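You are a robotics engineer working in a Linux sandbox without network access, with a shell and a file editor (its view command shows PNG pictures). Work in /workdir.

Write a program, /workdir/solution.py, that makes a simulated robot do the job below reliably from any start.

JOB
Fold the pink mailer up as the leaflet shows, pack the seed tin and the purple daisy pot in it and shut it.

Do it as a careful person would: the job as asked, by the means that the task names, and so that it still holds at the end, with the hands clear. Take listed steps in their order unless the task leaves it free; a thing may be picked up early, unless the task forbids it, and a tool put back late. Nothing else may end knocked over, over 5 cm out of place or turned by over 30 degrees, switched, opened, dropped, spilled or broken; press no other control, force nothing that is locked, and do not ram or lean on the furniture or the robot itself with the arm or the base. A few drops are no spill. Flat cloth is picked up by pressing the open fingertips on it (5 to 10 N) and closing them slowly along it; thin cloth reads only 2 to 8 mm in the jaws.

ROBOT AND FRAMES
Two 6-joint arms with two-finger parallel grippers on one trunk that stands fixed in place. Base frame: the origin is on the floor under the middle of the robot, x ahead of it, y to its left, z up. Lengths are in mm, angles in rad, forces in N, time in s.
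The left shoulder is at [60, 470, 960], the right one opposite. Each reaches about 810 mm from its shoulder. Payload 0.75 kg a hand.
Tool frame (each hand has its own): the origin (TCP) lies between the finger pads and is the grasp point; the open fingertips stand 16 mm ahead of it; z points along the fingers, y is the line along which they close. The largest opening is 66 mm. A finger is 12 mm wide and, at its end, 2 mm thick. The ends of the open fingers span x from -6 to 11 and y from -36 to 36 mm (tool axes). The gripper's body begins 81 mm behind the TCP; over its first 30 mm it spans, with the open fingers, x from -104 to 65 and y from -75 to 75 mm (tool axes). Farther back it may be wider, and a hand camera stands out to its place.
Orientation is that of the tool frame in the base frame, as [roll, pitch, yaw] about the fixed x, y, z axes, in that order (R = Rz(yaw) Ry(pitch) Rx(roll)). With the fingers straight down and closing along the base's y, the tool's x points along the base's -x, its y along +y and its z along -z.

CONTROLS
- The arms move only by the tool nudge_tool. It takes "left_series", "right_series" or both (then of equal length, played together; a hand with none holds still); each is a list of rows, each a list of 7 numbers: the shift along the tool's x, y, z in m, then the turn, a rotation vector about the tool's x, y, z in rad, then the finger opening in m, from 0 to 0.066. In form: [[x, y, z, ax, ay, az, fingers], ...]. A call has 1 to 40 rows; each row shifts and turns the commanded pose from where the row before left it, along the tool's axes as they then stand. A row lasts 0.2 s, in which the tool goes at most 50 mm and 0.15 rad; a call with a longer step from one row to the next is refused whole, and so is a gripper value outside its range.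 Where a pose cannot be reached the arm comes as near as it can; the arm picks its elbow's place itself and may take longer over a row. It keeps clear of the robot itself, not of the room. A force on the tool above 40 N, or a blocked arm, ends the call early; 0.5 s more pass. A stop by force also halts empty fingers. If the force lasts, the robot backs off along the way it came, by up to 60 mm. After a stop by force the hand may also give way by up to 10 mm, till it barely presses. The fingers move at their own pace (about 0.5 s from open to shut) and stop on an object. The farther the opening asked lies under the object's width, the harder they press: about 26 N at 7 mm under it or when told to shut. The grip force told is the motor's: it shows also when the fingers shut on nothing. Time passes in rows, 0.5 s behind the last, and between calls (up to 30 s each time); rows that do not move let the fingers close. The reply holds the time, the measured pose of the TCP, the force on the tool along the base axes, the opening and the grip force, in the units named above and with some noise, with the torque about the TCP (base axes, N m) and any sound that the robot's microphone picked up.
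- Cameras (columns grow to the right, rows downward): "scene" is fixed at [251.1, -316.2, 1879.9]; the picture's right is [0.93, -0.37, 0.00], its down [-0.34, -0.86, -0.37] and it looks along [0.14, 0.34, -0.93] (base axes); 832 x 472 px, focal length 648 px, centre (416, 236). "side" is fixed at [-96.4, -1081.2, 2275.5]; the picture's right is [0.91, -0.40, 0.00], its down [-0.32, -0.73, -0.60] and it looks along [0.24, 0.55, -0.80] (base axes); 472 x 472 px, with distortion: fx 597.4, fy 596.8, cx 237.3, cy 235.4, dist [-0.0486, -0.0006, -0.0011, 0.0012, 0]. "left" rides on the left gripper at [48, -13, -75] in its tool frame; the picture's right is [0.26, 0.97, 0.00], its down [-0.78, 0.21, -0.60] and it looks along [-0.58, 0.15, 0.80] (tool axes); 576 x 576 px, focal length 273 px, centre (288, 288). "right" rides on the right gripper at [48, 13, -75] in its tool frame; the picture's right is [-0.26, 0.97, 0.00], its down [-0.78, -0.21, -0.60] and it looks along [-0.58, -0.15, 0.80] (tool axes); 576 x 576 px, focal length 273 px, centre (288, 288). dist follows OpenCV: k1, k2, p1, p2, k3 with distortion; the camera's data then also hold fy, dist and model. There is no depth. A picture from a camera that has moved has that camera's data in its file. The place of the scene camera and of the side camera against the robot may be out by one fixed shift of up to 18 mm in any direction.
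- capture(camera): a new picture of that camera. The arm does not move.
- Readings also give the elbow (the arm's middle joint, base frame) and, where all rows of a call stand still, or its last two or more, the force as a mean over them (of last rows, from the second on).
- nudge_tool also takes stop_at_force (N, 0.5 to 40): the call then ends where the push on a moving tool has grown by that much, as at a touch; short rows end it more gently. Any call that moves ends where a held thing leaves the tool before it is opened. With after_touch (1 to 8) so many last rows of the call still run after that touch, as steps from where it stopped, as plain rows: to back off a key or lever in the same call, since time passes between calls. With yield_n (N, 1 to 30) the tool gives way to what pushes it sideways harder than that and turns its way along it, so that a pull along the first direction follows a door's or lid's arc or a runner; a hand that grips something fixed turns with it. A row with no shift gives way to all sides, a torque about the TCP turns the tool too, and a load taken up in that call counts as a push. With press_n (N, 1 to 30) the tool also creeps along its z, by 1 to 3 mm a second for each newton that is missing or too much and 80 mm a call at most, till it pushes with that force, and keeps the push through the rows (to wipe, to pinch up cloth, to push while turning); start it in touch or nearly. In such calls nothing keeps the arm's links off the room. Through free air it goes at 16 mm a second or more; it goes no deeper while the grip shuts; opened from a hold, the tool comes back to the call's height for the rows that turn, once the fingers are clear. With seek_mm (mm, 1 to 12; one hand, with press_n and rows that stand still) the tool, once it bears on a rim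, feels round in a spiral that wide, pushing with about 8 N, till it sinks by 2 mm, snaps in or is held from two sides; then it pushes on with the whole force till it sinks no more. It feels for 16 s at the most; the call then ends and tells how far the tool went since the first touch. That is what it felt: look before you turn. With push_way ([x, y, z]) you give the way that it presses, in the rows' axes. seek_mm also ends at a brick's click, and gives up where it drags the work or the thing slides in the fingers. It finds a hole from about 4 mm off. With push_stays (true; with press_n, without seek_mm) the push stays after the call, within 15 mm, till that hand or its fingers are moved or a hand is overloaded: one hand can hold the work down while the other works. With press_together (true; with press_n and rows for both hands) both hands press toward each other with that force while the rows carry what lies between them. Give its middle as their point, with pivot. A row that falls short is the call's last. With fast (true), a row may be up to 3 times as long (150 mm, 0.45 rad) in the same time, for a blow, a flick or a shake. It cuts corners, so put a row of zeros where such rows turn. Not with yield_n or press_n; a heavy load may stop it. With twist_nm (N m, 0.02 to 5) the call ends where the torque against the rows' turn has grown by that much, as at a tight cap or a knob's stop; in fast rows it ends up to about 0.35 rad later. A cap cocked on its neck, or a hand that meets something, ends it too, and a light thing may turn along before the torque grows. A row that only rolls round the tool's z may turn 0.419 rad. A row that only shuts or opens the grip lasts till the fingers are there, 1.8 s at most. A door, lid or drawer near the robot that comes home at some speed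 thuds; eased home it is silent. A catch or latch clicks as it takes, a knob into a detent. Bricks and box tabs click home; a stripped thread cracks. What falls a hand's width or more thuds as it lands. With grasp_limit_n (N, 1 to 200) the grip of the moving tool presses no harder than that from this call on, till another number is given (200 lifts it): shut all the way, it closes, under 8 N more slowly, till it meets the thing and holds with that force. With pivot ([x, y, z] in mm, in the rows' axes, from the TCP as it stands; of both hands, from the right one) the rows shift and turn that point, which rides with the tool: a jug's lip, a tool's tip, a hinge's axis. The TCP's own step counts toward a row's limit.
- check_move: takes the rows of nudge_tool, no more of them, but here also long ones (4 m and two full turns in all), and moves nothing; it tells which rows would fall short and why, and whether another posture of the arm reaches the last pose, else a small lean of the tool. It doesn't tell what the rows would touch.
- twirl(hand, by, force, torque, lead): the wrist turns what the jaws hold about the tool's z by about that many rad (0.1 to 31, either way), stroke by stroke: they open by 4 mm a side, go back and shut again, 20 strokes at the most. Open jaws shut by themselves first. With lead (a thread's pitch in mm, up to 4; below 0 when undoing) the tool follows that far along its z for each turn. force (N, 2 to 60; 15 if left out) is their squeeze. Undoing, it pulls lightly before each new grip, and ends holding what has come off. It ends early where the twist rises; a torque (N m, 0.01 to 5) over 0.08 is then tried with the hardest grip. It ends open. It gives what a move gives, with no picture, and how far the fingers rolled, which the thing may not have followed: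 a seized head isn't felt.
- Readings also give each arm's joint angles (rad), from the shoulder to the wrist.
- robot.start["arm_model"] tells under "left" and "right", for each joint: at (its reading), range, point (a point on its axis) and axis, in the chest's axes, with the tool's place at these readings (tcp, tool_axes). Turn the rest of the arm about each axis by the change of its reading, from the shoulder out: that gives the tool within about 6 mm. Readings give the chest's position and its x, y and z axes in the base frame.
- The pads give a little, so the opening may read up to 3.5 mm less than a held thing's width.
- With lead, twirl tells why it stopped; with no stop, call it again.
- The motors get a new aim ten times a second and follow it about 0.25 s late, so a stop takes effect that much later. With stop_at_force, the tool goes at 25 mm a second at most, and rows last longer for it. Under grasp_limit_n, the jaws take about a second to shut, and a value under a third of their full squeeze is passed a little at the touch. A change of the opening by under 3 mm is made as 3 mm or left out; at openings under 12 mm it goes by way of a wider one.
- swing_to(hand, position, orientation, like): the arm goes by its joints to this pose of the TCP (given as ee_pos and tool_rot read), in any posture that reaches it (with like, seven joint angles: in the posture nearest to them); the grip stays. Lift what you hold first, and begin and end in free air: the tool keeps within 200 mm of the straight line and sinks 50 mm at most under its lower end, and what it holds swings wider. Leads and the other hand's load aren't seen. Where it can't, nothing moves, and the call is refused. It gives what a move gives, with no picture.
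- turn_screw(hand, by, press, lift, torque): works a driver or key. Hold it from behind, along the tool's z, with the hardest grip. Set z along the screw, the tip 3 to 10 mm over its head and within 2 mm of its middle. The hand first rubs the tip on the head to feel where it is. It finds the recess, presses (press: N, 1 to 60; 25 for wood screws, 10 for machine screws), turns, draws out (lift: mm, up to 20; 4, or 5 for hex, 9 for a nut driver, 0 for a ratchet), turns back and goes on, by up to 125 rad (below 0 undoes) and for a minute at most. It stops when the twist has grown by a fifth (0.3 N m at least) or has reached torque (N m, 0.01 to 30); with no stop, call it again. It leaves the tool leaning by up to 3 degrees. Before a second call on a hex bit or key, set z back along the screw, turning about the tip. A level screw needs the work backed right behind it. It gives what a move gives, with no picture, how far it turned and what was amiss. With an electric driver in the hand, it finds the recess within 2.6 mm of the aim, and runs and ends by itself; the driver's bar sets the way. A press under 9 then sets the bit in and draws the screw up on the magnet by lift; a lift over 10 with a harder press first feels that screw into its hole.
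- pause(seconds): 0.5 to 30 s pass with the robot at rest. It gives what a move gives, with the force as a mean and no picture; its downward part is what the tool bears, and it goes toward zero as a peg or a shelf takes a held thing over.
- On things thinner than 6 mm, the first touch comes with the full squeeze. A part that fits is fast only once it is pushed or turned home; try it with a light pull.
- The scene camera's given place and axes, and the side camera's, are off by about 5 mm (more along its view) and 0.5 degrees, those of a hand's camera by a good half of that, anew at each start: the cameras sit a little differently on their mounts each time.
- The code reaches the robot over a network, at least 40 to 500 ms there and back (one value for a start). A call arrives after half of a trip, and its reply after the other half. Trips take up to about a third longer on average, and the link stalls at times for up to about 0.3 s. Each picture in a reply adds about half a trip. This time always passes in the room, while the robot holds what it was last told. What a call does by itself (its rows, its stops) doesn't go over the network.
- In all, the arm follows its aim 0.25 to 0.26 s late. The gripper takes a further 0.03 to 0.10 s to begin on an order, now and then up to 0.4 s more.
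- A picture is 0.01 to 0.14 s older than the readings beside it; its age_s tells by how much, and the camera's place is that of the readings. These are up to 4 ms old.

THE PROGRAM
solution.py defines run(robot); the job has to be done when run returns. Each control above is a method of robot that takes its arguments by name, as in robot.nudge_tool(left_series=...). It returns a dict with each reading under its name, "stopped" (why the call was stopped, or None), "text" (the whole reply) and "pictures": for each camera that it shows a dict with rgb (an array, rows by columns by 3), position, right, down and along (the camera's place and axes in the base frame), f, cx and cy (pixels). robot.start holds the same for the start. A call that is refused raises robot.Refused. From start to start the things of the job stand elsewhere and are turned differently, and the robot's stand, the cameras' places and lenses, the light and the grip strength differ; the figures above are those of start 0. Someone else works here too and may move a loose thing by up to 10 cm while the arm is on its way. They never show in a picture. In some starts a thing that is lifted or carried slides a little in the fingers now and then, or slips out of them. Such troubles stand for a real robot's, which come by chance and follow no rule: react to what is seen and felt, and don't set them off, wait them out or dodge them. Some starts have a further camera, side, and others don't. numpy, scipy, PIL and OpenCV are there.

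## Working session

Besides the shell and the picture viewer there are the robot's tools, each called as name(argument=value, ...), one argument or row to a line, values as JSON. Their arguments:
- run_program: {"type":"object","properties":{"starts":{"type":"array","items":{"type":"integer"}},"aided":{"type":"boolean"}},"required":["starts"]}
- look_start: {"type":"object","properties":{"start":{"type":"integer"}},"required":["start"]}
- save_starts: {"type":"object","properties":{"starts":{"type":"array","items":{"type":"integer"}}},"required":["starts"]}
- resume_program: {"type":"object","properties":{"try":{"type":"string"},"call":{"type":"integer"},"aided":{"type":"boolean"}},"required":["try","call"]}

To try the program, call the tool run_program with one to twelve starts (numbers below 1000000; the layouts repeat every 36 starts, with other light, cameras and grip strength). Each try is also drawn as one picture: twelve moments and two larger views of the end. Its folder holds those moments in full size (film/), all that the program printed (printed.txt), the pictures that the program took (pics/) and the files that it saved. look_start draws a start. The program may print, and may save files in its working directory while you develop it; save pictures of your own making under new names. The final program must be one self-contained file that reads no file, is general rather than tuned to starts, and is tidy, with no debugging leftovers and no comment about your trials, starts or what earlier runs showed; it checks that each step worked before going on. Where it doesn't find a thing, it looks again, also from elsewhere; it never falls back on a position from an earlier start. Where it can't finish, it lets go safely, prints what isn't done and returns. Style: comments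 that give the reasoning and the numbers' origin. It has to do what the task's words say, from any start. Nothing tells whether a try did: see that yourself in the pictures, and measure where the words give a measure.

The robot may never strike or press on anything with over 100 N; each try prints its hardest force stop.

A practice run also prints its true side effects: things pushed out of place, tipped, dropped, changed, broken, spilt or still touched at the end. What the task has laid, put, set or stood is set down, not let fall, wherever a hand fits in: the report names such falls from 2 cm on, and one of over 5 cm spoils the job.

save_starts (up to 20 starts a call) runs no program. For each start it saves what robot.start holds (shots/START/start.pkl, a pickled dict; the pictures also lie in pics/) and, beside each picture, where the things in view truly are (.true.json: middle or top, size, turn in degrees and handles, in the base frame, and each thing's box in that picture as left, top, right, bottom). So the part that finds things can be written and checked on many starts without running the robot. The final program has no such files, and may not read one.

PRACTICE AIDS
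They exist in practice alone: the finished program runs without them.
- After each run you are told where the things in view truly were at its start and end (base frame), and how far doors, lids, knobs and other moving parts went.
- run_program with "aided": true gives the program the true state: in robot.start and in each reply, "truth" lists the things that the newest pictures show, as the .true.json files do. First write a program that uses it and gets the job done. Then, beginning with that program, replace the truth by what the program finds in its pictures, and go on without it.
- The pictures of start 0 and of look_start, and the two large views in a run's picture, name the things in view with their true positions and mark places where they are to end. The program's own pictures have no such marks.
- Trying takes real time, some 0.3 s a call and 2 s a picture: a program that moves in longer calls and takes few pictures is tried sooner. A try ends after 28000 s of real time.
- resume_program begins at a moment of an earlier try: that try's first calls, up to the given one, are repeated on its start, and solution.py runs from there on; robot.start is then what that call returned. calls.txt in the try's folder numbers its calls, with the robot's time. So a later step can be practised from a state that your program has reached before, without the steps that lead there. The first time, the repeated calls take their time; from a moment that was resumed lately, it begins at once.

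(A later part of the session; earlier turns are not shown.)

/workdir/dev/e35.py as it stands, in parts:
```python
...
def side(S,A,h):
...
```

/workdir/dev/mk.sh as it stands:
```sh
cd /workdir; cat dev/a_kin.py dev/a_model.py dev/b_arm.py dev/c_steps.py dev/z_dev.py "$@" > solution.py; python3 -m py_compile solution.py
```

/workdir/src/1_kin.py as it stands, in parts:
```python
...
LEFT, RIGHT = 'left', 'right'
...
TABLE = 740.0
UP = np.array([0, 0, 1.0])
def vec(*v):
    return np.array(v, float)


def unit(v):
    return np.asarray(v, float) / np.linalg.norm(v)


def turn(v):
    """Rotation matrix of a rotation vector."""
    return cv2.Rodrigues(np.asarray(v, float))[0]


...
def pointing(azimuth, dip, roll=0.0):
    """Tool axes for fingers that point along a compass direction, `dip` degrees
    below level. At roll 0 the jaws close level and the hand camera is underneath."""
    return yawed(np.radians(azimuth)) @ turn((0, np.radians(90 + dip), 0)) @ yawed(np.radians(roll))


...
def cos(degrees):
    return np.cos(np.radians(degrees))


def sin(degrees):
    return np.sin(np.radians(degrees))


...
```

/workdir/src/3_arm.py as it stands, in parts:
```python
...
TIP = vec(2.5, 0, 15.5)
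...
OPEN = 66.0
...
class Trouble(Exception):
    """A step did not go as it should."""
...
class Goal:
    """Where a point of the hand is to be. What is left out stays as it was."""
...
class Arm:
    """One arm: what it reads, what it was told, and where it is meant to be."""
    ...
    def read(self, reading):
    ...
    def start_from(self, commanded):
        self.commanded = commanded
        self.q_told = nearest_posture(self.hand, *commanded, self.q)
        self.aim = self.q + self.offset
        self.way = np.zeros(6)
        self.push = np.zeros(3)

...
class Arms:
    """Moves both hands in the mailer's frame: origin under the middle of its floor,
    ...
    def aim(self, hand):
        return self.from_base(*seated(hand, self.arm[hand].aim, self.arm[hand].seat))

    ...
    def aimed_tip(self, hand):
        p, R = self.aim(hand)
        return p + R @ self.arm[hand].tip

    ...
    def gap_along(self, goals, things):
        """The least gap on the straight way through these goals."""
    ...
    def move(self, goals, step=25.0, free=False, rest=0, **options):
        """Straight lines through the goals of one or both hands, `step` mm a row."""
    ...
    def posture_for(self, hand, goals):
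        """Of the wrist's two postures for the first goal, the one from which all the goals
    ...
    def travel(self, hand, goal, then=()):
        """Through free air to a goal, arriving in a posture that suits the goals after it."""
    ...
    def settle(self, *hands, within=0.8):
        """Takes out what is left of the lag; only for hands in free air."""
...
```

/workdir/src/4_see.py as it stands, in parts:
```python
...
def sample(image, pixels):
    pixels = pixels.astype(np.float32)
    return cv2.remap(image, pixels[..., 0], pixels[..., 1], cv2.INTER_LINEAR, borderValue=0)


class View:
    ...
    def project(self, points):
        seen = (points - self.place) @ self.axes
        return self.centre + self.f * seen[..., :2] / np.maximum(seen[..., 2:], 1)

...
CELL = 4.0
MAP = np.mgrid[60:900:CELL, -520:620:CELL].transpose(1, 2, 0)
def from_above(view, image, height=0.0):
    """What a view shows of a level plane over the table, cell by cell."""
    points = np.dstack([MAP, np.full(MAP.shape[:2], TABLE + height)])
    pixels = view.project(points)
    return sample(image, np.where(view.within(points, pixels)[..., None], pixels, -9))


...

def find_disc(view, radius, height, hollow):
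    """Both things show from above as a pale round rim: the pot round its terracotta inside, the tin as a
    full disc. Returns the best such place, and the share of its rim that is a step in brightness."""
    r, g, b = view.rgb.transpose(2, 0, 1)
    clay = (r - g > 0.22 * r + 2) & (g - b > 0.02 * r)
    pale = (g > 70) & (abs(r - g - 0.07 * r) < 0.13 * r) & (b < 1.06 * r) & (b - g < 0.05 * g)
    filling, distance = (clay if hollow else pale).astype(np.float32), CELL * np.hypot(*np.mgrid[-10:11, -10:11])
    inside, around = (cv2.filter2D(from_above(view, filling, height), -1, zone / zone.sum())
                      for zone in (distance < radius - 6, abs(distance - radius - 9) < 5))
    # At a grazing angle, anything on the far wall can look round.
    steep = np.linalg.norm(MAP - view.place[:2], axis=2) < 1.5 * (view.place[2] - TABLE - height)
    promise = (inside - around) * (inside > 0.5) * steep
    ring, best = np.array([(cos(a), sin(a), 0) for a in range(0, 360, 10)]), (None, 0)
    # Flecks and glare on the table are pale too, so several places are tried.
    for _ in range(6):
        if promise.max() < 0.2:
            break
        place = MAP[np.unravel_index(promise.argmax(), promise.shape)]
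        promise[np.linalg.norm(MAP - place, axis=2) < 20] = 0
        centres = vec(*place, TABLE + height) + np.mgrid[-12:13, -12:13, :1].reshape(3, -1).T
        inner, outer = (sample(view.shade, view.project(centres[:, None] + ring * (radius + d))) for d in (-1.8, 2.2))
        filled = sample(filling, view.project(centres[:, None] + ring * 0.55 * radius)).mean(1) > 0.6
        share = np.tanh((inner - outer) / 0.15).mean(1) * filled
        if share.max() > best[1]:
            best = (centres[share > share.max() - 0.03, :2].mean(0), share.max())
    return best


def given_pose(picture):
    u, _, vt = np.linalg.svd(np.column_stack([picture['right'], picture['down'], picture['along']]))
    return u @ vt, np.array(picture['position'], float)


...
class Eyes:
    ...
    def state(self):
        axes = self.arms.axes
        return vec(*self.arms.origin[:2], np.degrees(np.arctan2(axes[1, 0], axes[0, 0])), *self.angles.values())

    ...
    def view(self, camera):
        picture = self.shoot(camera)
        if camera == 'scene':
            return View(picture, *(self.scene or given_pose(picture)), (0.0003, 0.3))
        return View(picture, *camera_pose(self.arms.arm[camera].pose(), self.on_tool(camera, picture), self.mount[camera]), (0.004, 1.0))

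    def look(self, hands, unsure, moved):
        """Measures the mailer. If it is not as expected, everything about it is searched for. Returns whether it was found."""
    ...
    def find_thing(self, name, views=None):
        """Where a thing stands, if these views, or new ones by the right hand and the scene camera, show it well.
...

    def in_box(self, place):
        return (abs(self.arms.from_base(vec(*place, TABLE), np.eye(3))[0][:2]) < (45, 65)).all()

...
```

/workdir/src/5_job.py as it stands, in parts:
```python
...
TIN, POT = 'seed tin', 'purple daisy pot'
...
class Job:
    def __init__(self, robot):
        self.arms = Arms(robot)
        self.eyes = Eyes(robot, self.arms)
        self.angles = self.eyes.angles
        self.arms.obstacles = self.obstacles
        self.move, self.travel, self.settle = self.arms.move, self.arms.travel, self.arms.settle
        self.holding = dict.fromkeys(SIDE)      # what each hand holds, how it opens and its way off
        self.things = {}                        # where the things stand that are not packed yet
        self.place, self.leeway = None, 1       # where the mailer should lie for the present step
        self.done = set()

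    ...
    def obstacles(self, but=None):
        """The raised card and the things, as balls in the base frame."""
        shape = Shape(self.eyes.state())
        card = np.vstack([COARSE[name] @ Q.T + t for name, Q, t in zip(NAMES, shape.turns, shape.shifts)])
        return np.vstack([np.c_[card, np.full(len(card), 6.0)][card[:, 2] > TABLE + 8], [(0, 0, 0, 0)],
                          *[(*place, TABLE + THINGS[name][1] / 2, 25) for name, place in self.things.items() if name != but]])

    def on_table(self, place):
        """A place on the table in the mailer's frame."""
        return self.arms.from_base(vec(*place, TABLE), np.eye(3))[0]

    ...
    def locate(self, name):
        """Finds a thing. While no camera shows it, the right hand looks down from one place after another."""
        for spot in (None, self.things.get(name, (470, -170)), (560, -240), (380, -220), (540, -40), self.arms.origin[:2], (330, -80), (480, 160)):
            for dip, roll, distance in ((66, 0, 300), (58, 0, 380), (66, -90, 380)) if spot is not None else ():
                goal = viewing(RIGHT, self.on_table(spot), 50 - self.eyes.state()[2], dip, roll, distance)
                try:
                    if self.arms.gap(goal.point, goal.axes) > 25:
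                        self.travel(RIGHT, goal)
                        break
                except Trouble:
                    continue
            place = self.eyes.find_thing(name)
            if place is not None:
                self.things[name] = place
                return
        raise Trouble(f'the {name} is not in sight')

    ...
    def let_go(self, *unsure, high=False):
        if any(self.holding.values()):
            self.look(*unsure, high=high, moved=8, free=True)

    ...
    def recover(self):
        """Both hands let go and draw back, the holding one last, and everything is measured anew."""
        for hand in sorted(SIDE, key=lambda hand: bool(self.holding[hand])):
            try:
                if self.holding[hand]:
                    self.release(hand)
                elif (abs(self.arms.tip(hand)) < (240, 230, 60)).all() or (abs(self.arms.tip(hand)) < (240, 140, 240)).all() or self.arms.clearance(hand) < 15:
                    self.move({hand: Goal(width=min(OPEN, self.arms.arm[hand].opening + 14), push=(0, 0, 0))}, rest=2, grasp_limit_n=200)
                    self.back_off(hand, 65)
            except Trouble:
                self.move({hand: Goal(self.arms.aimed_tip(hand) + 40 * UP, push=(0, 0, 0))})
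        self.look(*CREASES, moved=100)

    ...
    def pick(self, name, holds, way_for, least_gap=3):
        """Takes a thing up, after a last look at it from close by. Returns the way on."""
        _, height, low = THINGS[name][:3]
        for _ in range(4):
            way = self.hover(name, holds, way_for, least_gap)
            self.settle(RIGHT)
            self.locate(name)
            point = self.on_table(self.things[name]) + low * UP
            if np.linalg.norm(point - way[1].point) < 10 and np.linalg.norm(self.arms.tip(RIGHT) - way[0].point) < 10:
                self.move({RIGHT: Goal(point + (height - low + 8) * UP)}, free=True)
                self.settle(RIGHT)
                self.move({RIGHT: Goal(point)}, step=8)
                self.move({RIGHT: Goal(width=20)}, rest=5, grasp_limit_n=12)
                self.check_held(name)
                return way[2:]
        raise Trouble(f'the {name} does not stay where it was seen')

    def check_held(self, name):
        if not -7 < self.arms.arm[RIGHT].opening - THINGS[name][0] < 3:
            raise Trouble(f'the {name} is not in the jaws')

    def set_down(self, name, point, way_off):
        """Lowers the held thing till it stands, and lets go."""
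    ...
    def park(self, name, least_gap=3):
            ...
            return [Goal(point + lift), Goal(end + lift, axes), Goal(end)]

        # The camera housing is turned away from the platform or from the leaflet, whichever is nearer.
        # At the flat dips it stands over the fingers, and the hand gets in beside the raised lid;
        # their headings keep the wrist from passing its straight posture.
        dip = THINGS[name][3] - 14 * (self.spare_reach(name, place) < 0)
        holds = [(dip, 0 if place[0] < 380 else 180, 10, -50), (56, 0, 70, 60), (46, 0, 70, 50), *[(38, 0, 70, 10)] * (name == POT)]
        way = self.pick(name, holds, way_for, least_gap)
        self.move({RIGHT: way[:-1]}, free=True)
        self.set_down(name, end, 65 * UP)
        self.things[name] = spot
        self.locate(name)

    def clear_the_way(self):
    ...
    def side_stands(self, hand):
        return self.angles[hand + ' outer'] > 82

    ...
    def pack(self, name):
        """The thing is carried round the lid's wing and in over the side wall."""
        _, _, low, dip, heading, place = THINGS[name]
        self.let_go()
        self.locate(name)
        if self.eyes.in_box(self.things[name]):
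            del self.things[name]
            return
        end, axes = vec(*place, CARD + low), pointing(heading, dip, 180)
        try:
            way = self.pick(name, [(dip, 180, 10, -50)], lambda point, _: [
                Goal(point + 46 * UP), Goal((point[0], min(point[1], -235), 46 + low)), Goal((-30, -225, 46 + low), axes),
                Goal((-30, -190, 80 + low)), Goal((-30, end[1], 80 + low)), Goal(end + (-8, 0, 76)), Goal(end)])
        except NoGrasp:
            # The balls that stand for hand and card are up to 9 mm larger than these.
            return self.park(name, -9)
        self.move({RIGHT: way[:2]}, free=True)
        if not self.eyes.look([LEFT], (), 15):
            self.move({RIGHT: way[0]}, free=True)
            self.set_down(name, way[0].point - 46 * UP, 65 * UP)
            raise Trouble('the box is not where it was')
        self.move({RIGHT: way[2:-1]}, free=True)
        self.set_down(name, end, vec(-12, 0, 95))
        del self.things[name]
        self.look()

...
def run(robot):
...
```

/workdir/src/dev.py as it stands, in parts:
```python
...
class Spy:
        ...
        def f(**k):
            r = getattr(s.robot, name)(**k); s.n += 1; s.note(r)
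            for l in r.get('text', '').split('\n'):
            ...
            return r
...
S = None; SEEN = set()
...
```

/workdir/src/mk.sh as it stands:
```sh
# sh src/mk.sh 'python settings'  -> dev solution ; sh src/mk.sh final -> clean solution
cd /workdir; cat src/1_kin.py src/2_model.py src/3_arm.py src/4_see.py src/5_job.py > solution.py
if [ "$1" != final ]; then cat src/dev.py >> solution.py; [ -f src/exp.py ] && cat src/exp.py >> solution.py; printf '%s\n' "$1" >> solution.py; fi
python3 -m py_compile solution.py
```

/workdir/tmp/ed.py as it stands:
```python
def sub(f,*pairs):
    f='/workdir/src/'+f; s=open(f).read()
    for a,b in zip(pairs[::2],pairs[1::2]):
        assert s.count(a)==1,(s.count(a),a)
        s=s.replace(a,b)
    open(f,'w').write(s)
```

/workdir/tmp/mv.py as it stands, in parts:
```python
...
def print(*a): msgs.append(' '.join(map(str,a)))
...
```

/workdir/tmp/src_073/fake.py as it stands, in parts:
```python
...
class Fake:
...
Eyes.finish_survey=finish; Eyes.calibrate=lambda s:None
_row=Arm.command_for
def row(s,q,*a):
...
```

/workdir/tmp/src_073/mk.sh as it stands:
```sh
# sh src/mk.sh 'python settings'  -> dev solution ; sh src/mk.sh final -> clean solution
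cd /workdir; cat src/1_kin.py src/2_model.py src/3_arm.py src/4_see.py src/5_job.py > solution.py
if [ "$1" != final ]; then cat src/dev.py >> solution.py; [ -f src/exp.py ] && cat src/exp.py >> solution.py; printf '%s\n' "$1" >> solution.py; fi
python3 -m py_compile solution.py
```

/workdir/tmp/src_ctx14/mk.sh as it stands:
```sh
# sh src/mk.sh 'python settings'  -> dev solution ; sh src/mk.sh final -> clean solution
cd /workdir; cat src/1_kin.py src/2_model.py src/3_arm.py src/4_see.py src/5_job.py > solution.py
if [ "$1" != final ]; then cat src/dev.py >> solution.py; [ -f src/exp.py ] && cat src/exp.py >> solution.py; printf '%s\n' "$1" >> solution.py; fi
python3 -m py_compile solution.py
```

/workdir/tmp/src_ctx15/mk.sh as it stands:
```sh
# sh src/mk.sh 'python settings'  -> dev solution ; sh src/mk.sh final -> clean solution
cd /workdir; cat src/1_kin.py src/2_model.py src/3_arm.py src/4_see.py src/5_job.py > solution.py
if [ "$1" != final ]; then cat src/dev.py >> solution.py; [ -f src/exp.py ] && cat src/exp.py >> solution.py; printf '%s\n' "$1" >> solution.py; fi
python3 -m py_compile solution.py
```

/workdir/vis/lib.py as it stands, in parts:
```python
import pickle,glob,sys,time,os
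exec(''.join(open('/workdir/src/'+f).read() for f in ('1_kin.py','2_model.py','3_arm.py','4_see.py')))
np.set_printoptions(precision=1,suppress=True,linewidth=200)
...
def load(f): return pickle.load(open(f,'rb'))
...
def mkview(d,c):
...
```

View /workdir/tmp/ly.png

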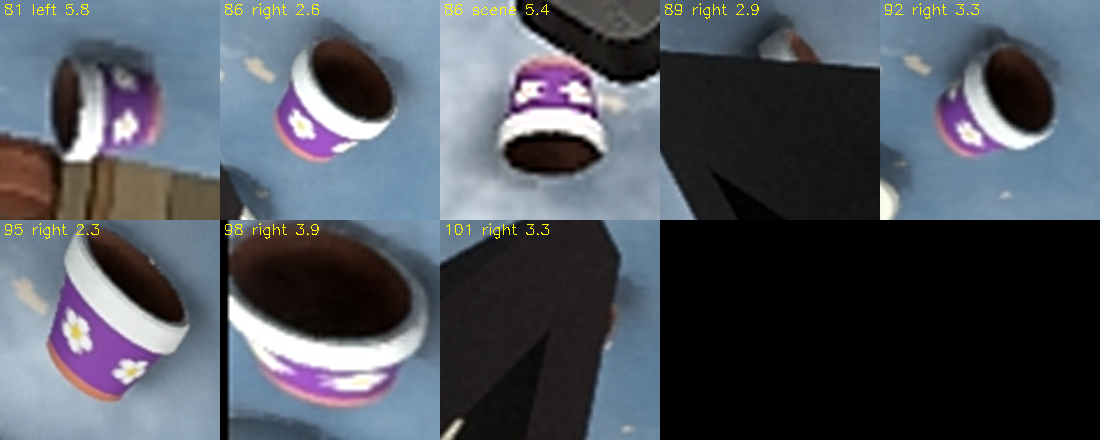

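```bash
cd /workdir; cat src/1_kin.py src/2_model.py
```

```text
import re
from contextlib import suppress

import cv2
import numpy as np
from scipy.optimize import least_squares
from scipy.spatial.distance import cdist
from scipy.spatial.transform import Rotation

LEFT, RIGHT = 'left', 'right'
SIDE = {LEFT: 1, RIGHT: -1}
OTHER = {LEFT: RIGHT, RIGHT: LEFT}
TABLE = 740.0
UP = np.array([0, 0, 1.0])


def vec(*v):
    return np.array(v, float)


def unit(v):
    return np.asarray(v, float) / np.linalg.norm(v)


def turn(v):
    """Rotation matrix of a rotation vector."""
    return cv2.Rodrigues(np.asarray(v, float))[0]


def turn_of(R):
    return Rotation.from_matrix(R).as_rotvec()


def yawed(a):
    return turn((0, 0, a))


def pointing(azimuth, dip, roll=0.0):
    """Tool axes for fingers that point along a compass direction, `dip` degrees
    below level. At roll 0 the jaws close level and the hand camera is underneath."""
    return yawed(np.radians(azimuth)) @ turn((0, np.radians(90 + dip), 0)) @ yawed(np.radians(roll))


def axes_of(z, y):
    """Tool axes for fingers that point along z and close as nearly as can be along y."""
    z = unit(z)
    y = unit(y - z * (y @ z))
    return np.column_stack([np.cross(y, z), y, z])


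def cos(degrees):
    return np.cos(np.radians(degrees))


def sin(degrees):
    return np.sin(np.radians(degrees))


def sided(hand, u, v, z):
    """A point given for the left hand, mirrored if the hand is the right one."""
    return vec(u, v * SIDE[hand], z)


def sided_axes(hand, azimuth, dip, roll=0.0):
    return pointing(azimuth * SIDE[hand], dip, roll * SIDE[hand])


UPPER_ARM, FOREARM, HAND = vec(60, 0, 300), 300.0, 200.0
JOINT_RANGE = np.array([[-3.054, 3.054], [-1.815, 1.221], [0.035, 3.106],
                        [-3.054, 3.054], [-1.832, 2.199], [-3.054, 3.054]])
WRIST_TO_TOOL = np.array([[0, 0, 1], [0, 1, 0], [-1, 0, 0.]])


def shoulder(hand):
    return vec(60, 470 * SIDE[hand], 960)


def chain(hand, q):
    """TCP, tool axes, and a point on and the direction of each joint's axis."""
    s = SIDE[hand]
    R1 = yawed(-s * q[0])
    R2 = R1 @ turn((0, q[1], 0))
    R3 = R2 @ turn((0, q[2] - np.pi / 2, 0))
    R4 = R3 @ turn((-s * q[3], 0, 0))
    R5 = R4 @ turn((0, q[4], 0))
    R = R5 @ turn((-s * q[5], 0, 0)) @ WRIST_TO_TOOL
    base = shoulder(hand)
    elbow = base + R2 @ UPPER_ARM
    wrist = elbow + FOREARM * R3[:, 0]
    points = np.array([base, base, elbow, wrist, wrist, wrist])
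    axes = np.array([-s * R1[:, 2], R2[:, 1], R3[:, 1], -s * R4[:, 0], R5[:, 1], -s * R[:, 2]])
    return wrist + HAND * R[:, 2], R, points, axes


def forward(hand, q):
    return chain(hand, q)[:2]


def seat_of(hand, error):
    """The turn and shift of an arm whose shoulder sits off by these three lengths and two tilts."""
    Q = turn((*error[3:], 0))
    return Q, shoulder(hand) + error[:3] - Q @ shoulder(hand)


def seated(hand, q, seat):
    p, R = forward(hand, q)
    return seat[0] @ p + seat[1], seat[0] @ R


def reach_to(hand, wrist):
    """The first three joints for this place of the wrist; None if it is too far."""
    d = wrist - shoulder(hand)
    far, upper = np.linalg.norm(d), np.linalg.norm(UPPER_ARM)
    if far > upper + FOREARM - 0.01:
        return None
    bend = np.arctan2(UPPER_ARM[0], UPPER_ARM[2])
    return vec(-SIDE[hand] * np.arctan2(d[1], d[0]),
               np.pi / 2 - np.arctan2(d[2], np.hypot(d[0], d[1])) - bend
               - np.arccos((upper ** 2 + far ** 2 - FOREARM ** 2) / (2 * upper * far)),
               np.pi + bend - np.arccos((upper ** 2 + FOREARM ** 2 - far ** 2) / (2 * upper * FOREARM)))


def postures(hand, p, R):
    """Both wrist postures that put the TCP at this pose; none if it is too far."""
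    s, q = SIDE[hand], reach_to(hand, p - HAND * R[:, 2])
    if q is None:
        return []
    M = (yawed(-s * q[0]) @ turn((0, q[1] + q[2] - np.pi / 2, 0))).T @ R @ WRIST_TO_TOOL.T
    a, b, c = np.arctan2(M[1, 0], -M[2, 0]), np.arccos(np.clip(M[0, 0], -1, 1)), np.arctan2(M[0, 1], M[0, 2])
    return [vec(*q, wrap(-s * (a + k)), b * sign, wrap(-s * (c + k))) for k, sign in ((0, 1), (np.pi, -1))]


def wrap(a):
    return (a + np.pi) % (2 * np.pi) - np.pi


def nearest_posture(hand, p, R, near):
    """The posture for this pose that the arm comes to from `near` without a jump."""
    options = [near + wrap(q - near) for q in postures(hand, p, R)]
    return min(options, key=lambda q: abs(q - near).sum()) if options else None


def in_range(q, margin=0.0):
    return bool((q > JOINT_RANGE[:, 0] + margin).all() and (q < JOINT_RANGE[:, 1] - margin).all())


# ---------------------------------------------------------------- the mailer

CARD = 2.8


def mirrored(half):
    return half + [(u, -v) for u, v in half[::-1]]


def die_line():
    """Each panel of the flat blank: its parent, a point on its crease, the axis it folds
    up about and its outline. The mailer's frame has its origin on the table under the
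    middle of the floor, u toward the lid, v to the left and z up."""
    panels = {
        'floor': (None, None, None, mirrored([(-54, 83.4), (54, 83.4)])),
        'front': ('floor', (-54, 0), (0, 1), mirrored([(-108.2, 0.1), (-111, 7), (-118.2, 10), (-118.2, 79.85), (-54, 79.85)])),
        'back': ('floor', (54, 0), (0, -1), mirrored([(54, 79.85), (119, 79.85)])),
        'lid': ('back', (119, 0), (0, -1), mirrored([(119, 72), (223.7, 72)])),
        'tuck': ('lid', (223.7, 0), (0, -1), mirrored([(223.7, 67.8), (261.4, 67.8), (271.4, 65.1), (279.2, 58.5), (283.1, 48.5)]))}
    ear = [(56.5, 79.85), (56.5, 124.5), (61, 130.2), (101.3, 130.2), (115.3, 105), (116.7, 79.85)]
    wing = [(121.5, 72), (123.4, 82.6), (126.8, 91.2), (134.7, 102.7), (146.8, 114.6), (165.9, 128.5), (197.8, 128.4), (217.8, 72)]
    for side, s in SIDE.items():
        for name, parent, outline in (
                ('outer', 'floor', [(-55.6, 83.4), (-55.6, 148.2), (55.6, 148.2), (55.6, 83.4)]),
                ('top', side + ' outer', [(-51.6, 148.2), (-51.5, 155.1), (51.5, 155.1), (51.6, 148.2)]),
                ('inner', side + ' top', [(-51.5, 155.1), (-48.5, 218.9), (48.5, 218.9), (51.5, 155.1)]),
                ('front ear', 'front', [(-u, v) for u, v in ear]), ('back ear', 'back', ear), ('wing', 'lid', wing)):
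            panels[f'{side} {name}'] = (parent, (0, s * outline[0][1]), (s, 0), [(u, s * v) for u, v in outline])
    return panels


PANELS = die_line()


def panel_poses(angles):
    """For each panel the turn and shift that take a flat point (u, v, height over the
    card's middle) to its place when the creases are folded by `angles` (degrees)."""
    poses = {'floor': (np.eye(3), vec(0, 0, CARD / 2))}
    for name, (parent, point, axis, _) in PANELS.items():
        if parent:
            R, t = poses[parent]
            Q, c = turn(np.radians(angles.get(name, 0)) * vec(*axis, 0)), vec(*point, 0)
            poses[name] = (R @ Q, R @ (c - Q @ c) + t)
    return poses


def on_panel(name, angles, u, v, height=0.0):
    R, t = panel_poses(angles)[name]
    return R @ vec(u, v, height) + t


def panel_grid(outline, step):
    """Points spread over a panel and along its rim."""
    corners = np.array(outline, np.float32)
    (u0, v0), (u1, v1) = corners.min(0), corners.max(0)
    points = [p for p in np.mgrid[u0:u1:step, v0:v1:step].reshape(2, -1).T
              if cv2.pointPolygonTest(corners, (float(p[0]), float(p[1])), True) > step / 3]
    for a, b in zip(corners, np.roll(corners, -1, 0)):
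        points += list(np.linspace(a, b, int(np.linalg.norm(b - a) / step) + 1, endpoint=False))
    return np.c_[np.array(points), np.zeros(len(points))]


COARSE = {name: panel_grid(panel[3], 22) for name, panel in PANELS.items()}
```

```bash
cd /workdir; python3 - <<'E'
exec(open('/workdir/tmp/ed.py').read())
sub('1_kin.py', "from contextlib import suppress\n", "from contextlib import suppress\nfrom itertools import product\n")
sub('4_see.py', '''def find_disc(view, radius, height, hollow):
    """Both things show from above as a pale round rim: the pot round its terracotta inside, the tin as a
    full disc. Returns the best such place, and the share of its rim that is a step in brightness."""
    r, g, b = view.rgb.transpose(2, 0, 1)
    clay = (r - g > 0.22 * r + 2) & (g - b > 0.02 * r)
    pale = (g > 70) & (abs(r - g - 0.07 * r) < 0.13 * r) & (b < 1.06 * r) & (b - g < 0.05 * g)
    filling, distance = (clay if hollow else pale).astype(np.float32), CELL * np.hypot(*np.mgrid[-10:11, -10:11])
''', '''def thing_colours(view):
    """Where a view shows terracotta, something pale, and the pot's purple."""
    r, g, b = view.rgb.transpose(2, 0, 1)
    return np.array([(r - g > 0.22 * r + 2) & (g - b > 0.02 * r),
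                     (g > 70) & (abs(r - g - 0.07 * r) < 0.13 * r) & (b < 1.06 * r) & (b - g < 0.05 * g),
                     (b > 1.35 * g + 5) & (r > 1.1 * g) & (b > 0.95 * r)], np.float32)


def find_disc(view, radius, height, hollow):
    """Both things show from above as a pale round rim: the pot round its terracotta inside, the tin as a
    full disc. Returns the best such place, and the share of its rim that is a step in brightness."""
    filling, distance = thing_colours(view)[0 if hollow else 1], CELL * np.hypot(*np.mgrid[-10:11, -10:11])
''', '''def given_pose(picture):''', '''def find_lying_pot(view):
    """The place and the heading (from mouth to foot) at which the pot on its side best covers its
    colours, and the share that it covers. It rests on collar and foot, so it slopes by 13 degrees."""
    clay, pale, purple = thing_colours(view)
    seeds = cv2.blur(from_above(view, purple, 25), (7, 7))
    if seeds.max() < 0.1:
        return None, None, 0
    seed = MAP[np.unravel_index(seeds.argmax(), seeds.shape)]
    centres = vec(*seed, TABLE + 18.5) + np.mgrid[-24:25:2, -24:25:2, :1].reshape(3, -1).T
    ring, best = np.array([(cos(a), sin(a), 0) for a in range(0, 360, 20)]), (None, None, 0)
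    # Rings on mouth, collar and body (with its pale daisies): how far toward the foot, radius, width, normals, colours.
    rings = [(-18, 6, 8, -UP, clay), (-18, 14, 7, -UP, clay), *[(z, 21, 4.5, ring, pale) for z in (-16, -11)],
             *[(z, 17.3 - z / 7, 6, ring, purple + 0.5 * pale) for z in (-5, 1, 7, 13)]]
    for heading in range(-180, 180, 6):
        axes, covered, area = pointing(heading, 13), 0, 0
        sight = unit(view.place - centres.mean(0)) @ axes
        for z, radius, width, normals, colours in rings:
            shown = radius * width * np.maximum(normals @ sight, 0) * np.ones(len(ring))
            covered = covered + sample(colours, view.project(centres[:, None] + (radius * ring + z * UP) @ axes.T)) @ shown
            area += shown.sum()
        if covered.max() / area > best[2]:
            best = (centres[covered.argmax(), :2], heading, covered.max() / area)
    return best


def given_pose(picture):''')
E
cat > vis/ly2.py <<'E'
exec(open('/workdir/vis/lib.py').read())
from multiprocessing import Pool
def one(f):
    d=load(f); out=[]
    t=d['things'].get('purple daisy pot')
    if t is None: return out
    for c in d['pics']:
        v=mkview(d,c); t0=time.process_time(); p,h,s=find_lying_pot(v)
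        out.append((f[14:],c,t['tilt'],None if p is None else p-t['centre'][:2],h,round(float(s),2),round(time.process_time()-t0,2)))
    return out
if __name__=='__main__':
    fs=sorted(glob.glob('/workdir/runs/074_start109/look00[89]*.pkl'))+[f for f in sorted(glob.glob('/workdir/runs/07[34]_start*/look*.pkl')) if '074_start109' not in f and load(f)['kind']=='thing' and 'pot' in load(f)['name']]
    R=[x for o in Pool(8).map(one,fs) for x in o]
    for x in R:
        if x[2]>30: print(*x)
    up=sorted([x for x in R if x[2]<=30],key=lambda x:-x[5]); print(len(up))
    for x in up[:8]: print(*x)
E
nproc; OMP_NUM_THREADS=1 python3 vis/ly2.py
```

```text
2
074_start109/look0081.pkl scene 77 [8.6 2.9] -174 0.34 0.22
074_start109/look0081.pkl left 77 [12.6  8.9] 66 0.51 0.2
074_start109/look0081.pkl right 77 None None 0.0 0.01
074_start109/look0083.pkl right 77 None None 0.0 0.01
074_start109/look0083.pkl scene 77 [10.6  0.9] -168 0.33 0.2
074_start109/look0086.pkl right 77 [-1.4 -1.1] -6 0.8 0.2
074_start109/look0086.pkl scene 77 [-1.4  0.9] 0 0.6 0.2
074_start109/look0089.pkl right 77 None None 0.0 0.01
074_start109/look0089.pkl scene 77 [-3.4 -1.1] -6 0.64 0.22
074_start109/look0092.pkl right 77 [-3.4 -3.1] -6 0.73 0.21
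074_start109/look0092.pkl scene 77 [-1.4 -1.1] 0 0.62 0.21
074_start109/look0095.pkl right 77 [-1.4 -1.1] -6 0.87 0.22
074_start109/look0095.pkl scene 77 [-3.4 -1.1] -6 0.56 0.2
074_start109/look0098.pkl right 77 [-3.4 -1.1] -6 0.79 0.22
074_start109/look0098.pkl scene 77 [-1.4 -1.1] 0 0.53 0.2
104
074_start107/look0084.pkl right 0 [35.9 -0.9] 6 0.55 0.21
073_start104/look0073.pkl right 0 [15.9 -3. ] 18 0.42 0.22
073_start105/look0060.pkl right 0 [ -3.  -19.3] -102 0.37 0.21
074_start106/look0447.pkl right 0 [-7.6 -7.1] -90 0.37 0.23
073_start100/look0496.pkl right 0 [-23.3 -14.5] -150 0.36 0.21
074_start112/look0053.pkl right 0 [-18.3 -27. ] -132 0.33 0.21
074_start112/look0054.pkl right 0 [-18.3 -27. ] -132 0.33 0.18
073_start102/look0066.pkl right 0 [-17.6 -22.2] -138 0.31 0.2
```

```bash
cd /workdir; python3 - <<'E'
exec(open('/workdir/tmp/ed.py').read())
sub('4_see.py', '''    def in_box(self, place):''', '''    def find_fallen_pot(self):
        """The place and heading of the pot if the right hand sees it lying. Standing, it reaches a share of 0.55."""
        place, heading, share = find_lying_pot(self.view(RIGHT))
        return (place, heading) if share > 0.65 else None

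    def in_box(self, place):''')
sub('5_job.py', '''        self.things = {}                        # where the things stand that are not packed yet
''', '''        self.things = {}                        # where the things stand that are not packed yet
        self.load = None                        # the thing in the right hand, and the way that it has come
''', '''            place = self.eyes.find_thing(name)
            if place is not None:
''', '''            place = self.eyes.find_thing(name)
            if place is None and name == POT:
                place = self.rescue_pot()
            if place is not None:
''', '''        """Both hands let go and draw back, the holding one last, and everything is measured anew."""
''', '''        """A thing still in the jaws is put back. Both hands let go and draw back, the holding
        one last, and everything is measured anew."""
        if self.load:
            (name, trail), self.load = self.load, None
            with suppress(Trouble):
                self.check_held(name)
                self.move({RIGHT: [*trail[:0:-1], Goal(trail[0].point + 7 * UP, trail[0].axes)]})
                self.set_down(name, trail[0].point, 65 * UP)
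''', '''                self.move({RIGHT: Goal(point)}, step=8)
                self.move({RIGHT: Goal(width=20)}, rest=5, grasp_limit_n=12)
                self.check_held(name)
                return way[2:]
        raise Trouble(f'the {name} does not stay where it was seen')
''', '''                self.grasp(name, point)
                return way[2:]
        raise Trouble(f'the {name} does not stay where it was seen')

    def grasp(self, name, point):
        self.move({RIGHT: Goal(point)}, step=8)
        self.move({RIGHT: Goal(width=20)}, rest=5, grasp_limit_n=12)
        self.check_held(name)
        self.load = (name, [])

    def carry(self, name, way):
        for goal in way:
            self.load[1].append(Goal(self.arms.aimed_tip(RIGHT), self.arms.aim(RIGHT)[1]))
            self.move({RIGHT: goal}, free=True)
            self.check_held(name)
''', '''        self.check_held(name)
        self.settle(RIGHT)
        self.move({RIGHT: Goal(point + 7 * UP)}, step=12)
        self.move({RIGHT: Goal(point - 4 * UP)}, step=3)
        self.check_held(name)
''', '''        self.settle(RIGHT)
        self.move({RIGHT: Goal(point + 7 * UP)}, step=12)
        self.move({RIGHT: Goal(point - 4 * UP)}, step=3)
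        self.check_held(name)
        self.load = None
''', '''        self.move({RIGHT: way[:-1]}, free=True)
        self.set_down(name, end, 65 * UP)
        self.things[name] = spot
        self.locate(name)
''', '''        self.carry(name, way[:-1])
        self.set_down(name, end, 65 * UP)
        self.things[name] = spot
        self.locate(name)

    def ways_to_stand(self, place, heading):
        """Ways to stand up the pot that lies here, the best first. Fingers that point toward its foot, halfway
        between its axis and the plumb line, do it by a half turn of the wrist. Where the arm or the room
        does not allow these, steep fingers first turn the pot on the table to a heading that does."""
        collar, things = self.on_table(place) + 21 * UP, self.obstacles(POT)

        def feasible(axes, spin, rise):
            point = collar + 8 * axes[:, 2]
            way = [Goal(point - 55 * axes[:, 2], axes, TIP, OPEN), Goal(point),
                   *[Goal(point + 20 * UP, turn(np.radians(t * spin)) @ axes) for t in np.linspace(0, 1, 5)], Goal(point + rise * UP)]
            with suppress(Trouble):
                self.arms.posture_for(RIGHT, way)
                if self.arms.gap_along(way, things) > 3:
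                    yield way

        def tipping(foot):
            for roll, angle in product((0, 180), (180, -180, 165, -165)):
                axes = pointing(foot, 51.5, roll)
                yield from feasible(axes, angle * axes[:, 2], 8)

        foot = heading - self.eyes.state()[2]
        yield from tipping(foot)
        good = [h for h in range(-90, 150, 15) if all(any(tipping(h + doubt)) for doubt in (-8, 8))]
        for share, wish in product((1, 0.6, 0.3), sorted(good, key=lambda h: cos(h - foot), reverse=True)):
            for lean, dip, roll in product((0, -15, 15), (90, 70, 110), (0, 180)):
                axes = turn(np.radians(lean) * vec(cos(foot), sin(foot), 0)) @ pointing(foot, dip, roll)
                yield from feasible(axes, share * ((wish - foot + 180) % 360 - 180) * UP, 0)

    def rescue_pot(self):
        """A pot that has slipped from the jaws may lie on its side. It is stood up, unless it lies in the box
        already. Returns where it then is, or None if the right hand does not see it."""
        for _ in range(4):
            fallen = self.eyes.find_fallen_pot()
            if fallen is None:
                return self.eyes.find_thing(POT) if _ else None
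            self.things[POT] = fallen[0]
            if self.packed(POT):
                return fallen[0]
            for way in self.ways_to_stand(*fallen):
                with suppress(Trouble):
                    self.travel(RIGHT, way[0], way[1:])
                    break
            else:
                raise Trouble(f'the hand cannot get at the fallen {POT}')
            self.settle(RIGHT)
            self.grasp(POT, way[1].point)
            self.carry(POT, way[2:-1])
            self.set_down(POT, way[-1].point, -80 * way[0].axes[:, 2])

    def packed(self, name):
        return self.side_stands(LEFT) and self.eyes.in_box(self.things[name])
''', '''        if self.eyes.in_box(self.things[name]):
            del''', '''        if self.packed(name):
            del''', '''        self.move({RIGHT: way[:2]}, free=True)
        if not self.eyes.look([LEFT], (), 15):
            self.move({RIGHT: way[0]}, free=True)
            self.set_down(name, way[0].point - 46 * UP, 65 * UP)
            raise Trouble('the box is not where it was')
        self.move({RIGHT: way[2:-1]}, free=True)
''', '''        self.carry(name, way[:2])
        if not self.eyes.look([LEFT], (), 15):
            raise Trouble('the box is not where it was')
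        self.carry(name, way[2:-1])
''')
E
grep -n "def set_down" -A 12 src/5_job.py; cat tmp/mv.py; cat src/all.sh
```

```text
358:    def set_down(self, name, point, way_off):
359-        """Lowers the held thing till it stands, and lets go."""
360-        self.settle(RIGHT)
361-        self.move({RIGHT: Goal(point + 7 * UP)}, step=12)
362-        self.move({RIGHT: Goal(point - 4 * UP)}, step=3)
363-        self.check_held(name)
364-        self.load = None
365-        self.move({RIGHT: Goal(width=self.arms.arm[RIGHT].opening + 8)}, rest=3, grasp_limit_n=200)
366-        self.move({RIGHT: Goal(point + way_off)}, step=12)
367-
368-    def park(self, name, least_gap=3):
369-        """Moves a thing to a free spot beyond the right side wall."""
370-        self.let_go()
import sys,os
src=open('/workdir/src/fake.py').read().split("f=Fake(N)")[0]; exec(src)
STOP_AFTER=os.environ['AFTER']; f=Fake(N); run(f); job=S.job; name=TIN if os.environ['NAME']=='tin' else POT
base=copy.deepcopy(({h:a.__dict__ for h,a in job.arms.arm.items()},job.holding,job.things,dict(job.angles),job.arms.origin,job.arms.axes,dict(f.r)))
builtins.print(job.things); msgs=[]
def print(*a): msgs.append(' '.join(map(str,a)))
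other=job.things.get(POT if name==TIN else TIN,vec(0,0))
_hover=Job.hover
def hover(s,*a):
    w=_hover(s,*a); z=w[0].axes[:,2]; H.append('%.0f/%.0f:%.0f'%(np.degrees(np.arctan2(z[1],z[0])),np.degrees(np.arcsin(-z[2])),s.arms.gap_along(w[:4],s.obstacles(a[0])))); return w
Job.hover=hover
for r in (55,100):
  for a in range(0,360,30):
    b=copy.deepcopy(base)
    for h in SIDE: job.arms.arm[h].__dict__.update(b[0][h])
    job.holding.update(b[1]); job.things=b[2]; job.angles.update(b[3]); job.arms.reframe(b[4],b[5]); f.r=b[6]; msgs.clear(); H=[]
    p=job.things[name]=job.things[name]+r*vec(cos(a),sin(a)); i=tuple(((p-MAP[0,0])/CELL).astype(int))
    if np.linalg.norm(p-other)<48 or job.eyes.room([])[i]<20: continue
    S.what='pack '+name
    try:
        if os.environ.get('PACK'): job.until('pack',lambda:name not in job.things,job.pack,name)
        else: job.clear_the_way()
        res='ok' if name not in job.things or job.parked(name) else 'left'
    except (Unfinished,Trouble) as e: res='FAIL '+str(e)[:50]
    builtins.print(p.round(),res,*H,*[m[:110] for m in msgs[:2]])
export OMP_NUM_THREADS=1 OPENBLAS_NUM_THREADS=1; cd /workdir
(for n in $(seq 0 2 35); do D=a python3 src/fake.py $n $1; grep PATH tmp/drya/sum.txt; done > tmp/d0.txt 2>&1 &  for n in $(seq 1 2 35); do D=b python3 src/fake.py $n $1;  grep PATH tmp/dryb/sum.txt; done > tmp/d1.txt 2>&1; wait); cat tmp/d0.txt tmp/d1.txt | sed 's/.JUMP[^,]*]\x27//' | cut -c1-200
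```

```bash
cd /workdir; python3 - <<'E'
exec(open('/workdir/tmp/ed.py').read())
sub('5_job.py', "return self.eyes.find_thing(POT) if _ else None", "return self.eyes.find_thing(POT)")
E
cat > tmp/lie.py <<'E'
import sys,os
src=open('/workdir/src/fake.py').read().split("f=Fake(N)")[0]; exec(src)
STOP_AFTER=os.environ['AFTER']; f=Fake(N); run(f); job=S.job; job.let_go(); builtins.print(job.things)
for place in eval(os.environ['AT']):
    o=[]; t0=time.process_time()
    for h0 in range(-180,180,30):
        h=h0; steps=0
        for k in range(4):
            w=next(job.ways_to_stand(vec(*place),h),None)
            if w is None: steps='x%d'%k; break
            d=w[-2].axes@w[0].axes.T@pointing(h-job.eyes.state()[2],13)[:,2]
            if d[2]<-.9: steps=k+1; break
            h=np.degrees(np.arctan2(d[1],d[0]))+job.eyes.state()[2]
        o.append(str(steps))
    builtins.print(place,' '.join(o),'%.1fs'%(time.process_time()-t0))
E
sh src/mk.sh ''; export OMP_NUM_THREADS=1; AT='[(300,-150),(400,-200),(500,-140),(520,-260),(600,-220),(645,-280),(450,-60),(400,-300)]'; (D=a AFTER='move the purple daisy pot aside' AT=$AT python3 tmp/lie.py 1 > tmp/l1.txt 2>&1 &  D=b AFTER='pack the seed tin' AT='[(645,-280),(600,-250),(550,-240),(480,-230),(420,-220),(361,-205),(361,-150),(361,-110)]' python3 tmp/lie.py 32 > tmp/l2.txt 2>&1; wait); cat tmp/l1.txt tmp/l2.txt
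```

```text
{}
(300, -150) 1 1 1 1 1 2 2 2 1 1 1 1 0.7s
(400, -200) 1 2 1 1 1 1 1 1 1 1 1 1 0.1s
(500, -140) 2 2 2 2 1 1 1 1 1 1 1 2 0.4s
(520, -260) 2 2 2 1 1 1 1 1 1 1 1 2 0.4s
(600, -220) 2 2 2 2 2 1 1 1 1 1 2 2 0.6s
(645, -280) 3 3 2 2 2 1 1 1 1 2 2 2 0.9s
(450, -60) 2 2 2 2 2 1 1 1 1 1 1 2 0.5s
(400, -300) 1 1 1 1 1 1 1 1 1 1 1 1 0.0s
{}
(645, -280) 3 3 2 2 2 1 1 1 1 2 2 2 0.9s
(600, -250) 2 2 2 2 1 1 1 1 1 1 2 2 0.4s
(550, -240) 2 2 2 2 1 1 1 1 1 1 1 2 0.4s
(480, -230) 2 2 2 1 1 1 1 1 1 1 1 1 0.3s
(420, -220) 1 2 1 1 1 1 1 1 1 1 1 1 0.1s
(361, -205) 1 1 1 1 1 1 2 1 1 1 1 1 0.2s
(361, -150) 1 1 2 1 1 1 2 1 1 1 1 1 0.3s
(361, -110) 1 2 2 2 1 1 2 1 1 1 1 1 0.5s
```

```bash
cd /workdir; tail -5 tmp/drya/sum.txt | cut -c1-200
```

```text
trying again to find the mailer: the hand does not meet the blank
trying again to find the mailer: the hand does not meet the blank
trying again to find the mailer: the hand does not meet the blank
trying again to find the mailer: the hand does not meet the blank
NOT DONE find the mailer
```

```bash
cd /workdir; python3 - <<'E'
exec(open('/workdir/tmp/ed.py').read())
sub('fake.py', "_row=Arm.command_for", "_ex=Arms.exerted; Arms.exerted=lambda s,h:_ex(s,h) if 'survey' in S.job.done else vec(0,0,-20)\n_row=Arm.command_for")
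E
export OMP_NUM_THREADS=1; AT='[(300,-150),(400,-200),(500,-140),(520,-260),(600,-220),(645,-280),(450,-60),(400,-300)]'; (D=a AFTER='move the purple daisy pot aside' AT=$AT python3 tmp/lie.py 1 > tmp/l1.txt 2>&1 &  D=b AFTER='pack the seed tin' AT='[(645,-280),(600,-250),(550,-240),(480,-230),(420,-220),(361,-205),(361,-150),(361,-110)]' python3 tmp/lie.py 32 > tmp/l2.txt 2>&1; wait); cat tmp/l1.txt tmp/l2.txt
```

```text
{'seed tin': array([ 590., -151.]), 'purple daisy pot': array([ 636., -228.])}
(300, -150) 1 1 1 1 1 2 2 2 1 1 1 1 0.8s
(400, -200) 1 2 1 1 1 1 1 1 1 1 1 1 0.1s
(500, -140) 2 2 2 2 1 1 1 1 1 1 1 2 0.4s
(520, -260) 2 2 2 1 1 1 1 1 1 1 1 2 0.4s
(600, -220) 2 2 2 2 2 2 2 1 1 1 2 2 1.3s
(645, -280) 3 3 2 2 2 1 1 1 1 2 2 2 0.9s
(450, -60) 2 2 2 2 2 1 1 1 1 1 1 2 0.5s
(400, -300) 1 1 1 1 1 1 1 1 1 1 1 1 0.0s
{'purple daisy pot': array([ 648., -176.])}
(645, -280) 3 3 2 2 2 1 1 1 1 2 2 2 1.0s
(600, -250) 2 2 2 2 1 1 1 1 1 1 2 2 0.6s
(550, -240) 2 2 2 2 2 1 1 1 1 1 1 2 0.8s
(480, -230) 2 2 2 2 2 1 1 1 1 1 1 1 0.9s
(420, -220) 2 2 2 2 2 1 1 1 1 1 1 1 0.9s
(361, -205) 1 2 2 2 1 1 0 1 1 1 1 1 1.3s
(361, -150) 2 2 0 0 0 0 0 1 1 1 1 2 5.6s
(361, -110) x0 x0 x0 x1 x0 x0 x0 x0 1 1 2 x0 9.0s
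```

```bash
cd /workdir; ls src; cat > src/exp.py <<'E'
EXP=None
def pot_truth(): t=S.things[POT]; return np.round(t['centre']), t['tilt'], t['yaw']
_until=Job.until
def until(self,what,*a,**k):
    if EXP and not hasattr(self,'exp'):
        self.exp=1
        for arm in self.arms.arm.values(): arm.read(S.start); arm.start_from(arm.measured); arm.sure=False
        self.recover(); print('EXP before',pot_truth())
        self.locate(POT); print('EXP after',pot_truth(),self.things[POT])
        for foot,spin in EXP:
            w=next(self.ways_to_stand(self.things[POT],foot)); A=[w[0].axes]+[g.axes for g in w[2:-1]]
            self.travel(RIGHT,Goal(w[-1].point-55*A[-1][:,2],A[-1],TIP,OPEN),[Goal(w[2].point,a) for a in A[::-1]]); self.settle(RIGHT)
            self.grasp(POT,w[-1].point); self.carry(POT,[Goal(w[2].point,a) for a in A[::-1]]); self.set_down(POT,w[1].point+3*UP,-80*A[0][:,2])
            f=self.eyes.find_fallen_pot(); print('EXP laid',pot_truth(),f)
            if spin:
                p=self.on_table(f[0])+13*UP; h=f[1]-self.eyes.state()[2]
                for roll in (0,180):
                    way=[Goal(p+55*UP,pointing(h,90,roll),TIP,OPEN),Goal(p),*[Goal(p+20*UP,pointing(h+t*spin,90,roll)) for t in np.linspace(0,1,5)]]
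                    try: self.travel(RIGHT,way[0],way[1:]); break
                    except Trouble as e: print(e)
                self.settle(RIGHT); self.grasp(POT,p); self.carry(POT,way[2:]); self.set_down(POT,p,80*UP); print('EXP turned',pot_truth(),self.eyes.find_fallen_pot())
            self.locate(POT); print('EXP stood',pot_truth(),self.things[POT])
    return _until(self,what,*a,**k)
Job.until=until
E
sh src/mk.sh 'AIDED_LOOK=False; AIDED_THINGS=False; RESUME="074_start109/c64"; STOP_AFTER="move the purple daisy pot aside"; EXP=[(60,0),(90,110),(0,-110)]'
```

```text
1_kin.py
2_model.py
3_arm.py
4_see.py
5_job.py
all.sh
dev.py
fake.py
mk.sh
```

resume_program(
  try="074_start109",
  call=77,
  aided=true,
)

```text
start 109: the program ran to its end; ended at 311 s after 100 calls; force stops 0; side effects: none; picture: runs/075_start109/film.png
truly, at the start (base frame, mm): pink mailer middle [346.0, 153.0, 741.0], turned -101.0 degrees; seed tin middle [590.0, -151.0, 749.0], turned 140.0 degrees; pink mailer inside top [350.0, 153.0, 743.0], turned -101.0 degrees; purple daisy pot middle [440.0, -94.0, 758.0], turned -90.0 degrees; pink mailer left outer wall middle [368.0, 267.0, 741.0], turned to -0.0 degrees (shut 90.0, open 0.0); pink mailer left wall top middle [375.0, 302.0, 741.0], turned to 0.0 degrees (shut 90.0, open 0.0); pink mailer left back ear middle [449.0, 239.0, 741.0], turned to 0.0 degrees (shut 90.0, open 0.0); pink mailer left front ear middle [282.0, 271.0, 741.0], turned to -0.0 degrees (shut 90.0, open 0.0); pink mailer left inner wall middle [381.0, 337.0, 741.0], turned to 0.0 degrees (shut 90.0, open 0.0); pink mailer back wall middle [431.0, 137.0, 741.0], turned to -0.0 degrees (shut 90.0, open 0.0); pink mailer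 front wall middle [261.0, 170.0, 741.0], turned to 0.0 degrees (shut 90.0, open 0.0); pink mailer left lid wing middle [533.0, 215.0, 741.0], turned to 0.0 degrees (shut 90.0, open 0.0); pink mailer lid middle [514.0, 121.0, 741.0], turned to -0.0 degrees (shut 90.0, open 0.0); pink mailer right inner wall middle [311.0, -30.0, 741.0], turned to 0.0 degrees (shut 90.0, open 0.0); pink mailer right outer wall middle [324.0, 39.0, 741.0], turned to -0.0 degrees (shut 90.0, open 0.0); pink mailer right back ear middle [410.0, 35.0, 741.0], turned to 0.0 degrees (shut 90.0, open 0.0)
truly, at the end (base frame, mm): pink mailer middle [348.0, 153.0, 742.0], turned -101.0 degrees; seed tin middle [590.0, -151.0, 749.0], turned 140.0 degrees; pink mailer inside top [352.0, 153.0, 743.0], turned -101.0 degrees; purple daisy pot middle [505.0, -129.0, 759.0], turned -155.0 degrees; pink mailer left inner wall middle [383.0, 337.0, 742.0], turned to -0.0 degrees (shut 90.0, open 0.0); pink mailer left wall top middle [377.0, 303.0, 742.0], turned to 0.3 degrees (shut 90.0, open 0.0); pink mailer left outer wall middle [370.0, 267.0, 742.0], turned to 0.0 degrees (shut 90.0, open 0.0); pink mailer left front ear middle [284.0, 271.0, 742.0], turned to 0.0 degrees (shut 90.0, open 0.0); pink mailer right lid wing middle [498.0, 27.0, 742.0], turned to 0.0 degrees (shut 90.0, open 0.0); pink mailer left back ear middle [451.0, 239.0, 742.0], turned to 0.0 degrees (shut 90.0, open 0.0); pink mailer right back ear middle [412.0, 35.0, 742.0], turned to 0.0 degrees (shut 90.0, open 0.0); pink mailer right inner wall middle [313.0, -30.0, 742.0], turned to -0.0 degrees (shut 90.0, open 0.0); pink mailer right wall top middle [319.0, 4.0, 742.0], turned to 0.2 degrees (shut 90.0, open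 0.0); pink mailer front wall middle [263.0, 170.0, 742.0], turned to 0.0 degrees (shut 90.0, open 0.0); pink mailer left lid wing middle [534.0, 215.0, 742.0], turned to 0.0 degrees (shut 90.0, open 0.0); pink mailer right outer wall middle [326.0, 39.0, 741.0], turned to -0.0 degrees (shut 90.0, open 0.0)
truly, parts that move: pink mailer left outer wall turns from 90 (shut) to 0 (open) degrees: -0 at the start, -0 to -0 on the way, 0 at the end; pink mailer left wall top turns from 90 (shut) to 0 (open) degrees: 0 at the start, 0 to 0.3 on the way, 0.3 at the end; pink mailer left back ear turns from 90 (shut) to 0 (open) degrees: 0 at the start, 0 to 0 on the way, 0 at the end; pink mailer left front ear turns from 90 (shut) to 0 (open) degrees: -0 at the start, -0 to -0 on the way, 0 at the end; pink mailer left inner wall turns from 90 (shut) to 0 (open) degrees: 0 at the start, 0 to 0 on the way, -0 at the end; pink mailer back wall turns from 90 (shut) to 0 (open) degrees: -0 at the start, -0 to -0 on the way, 0 at the end; pink mailer front wall turns from 90 (shut) to 0 (open) degrees: 0 at the start, 0 to 0 on the way, 0 at the end; pink mailer left lid wing turns from 90 (shut) to 0 (open) degrees: 0 at the start, 0 to 0 on the way, 0 at the end
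```

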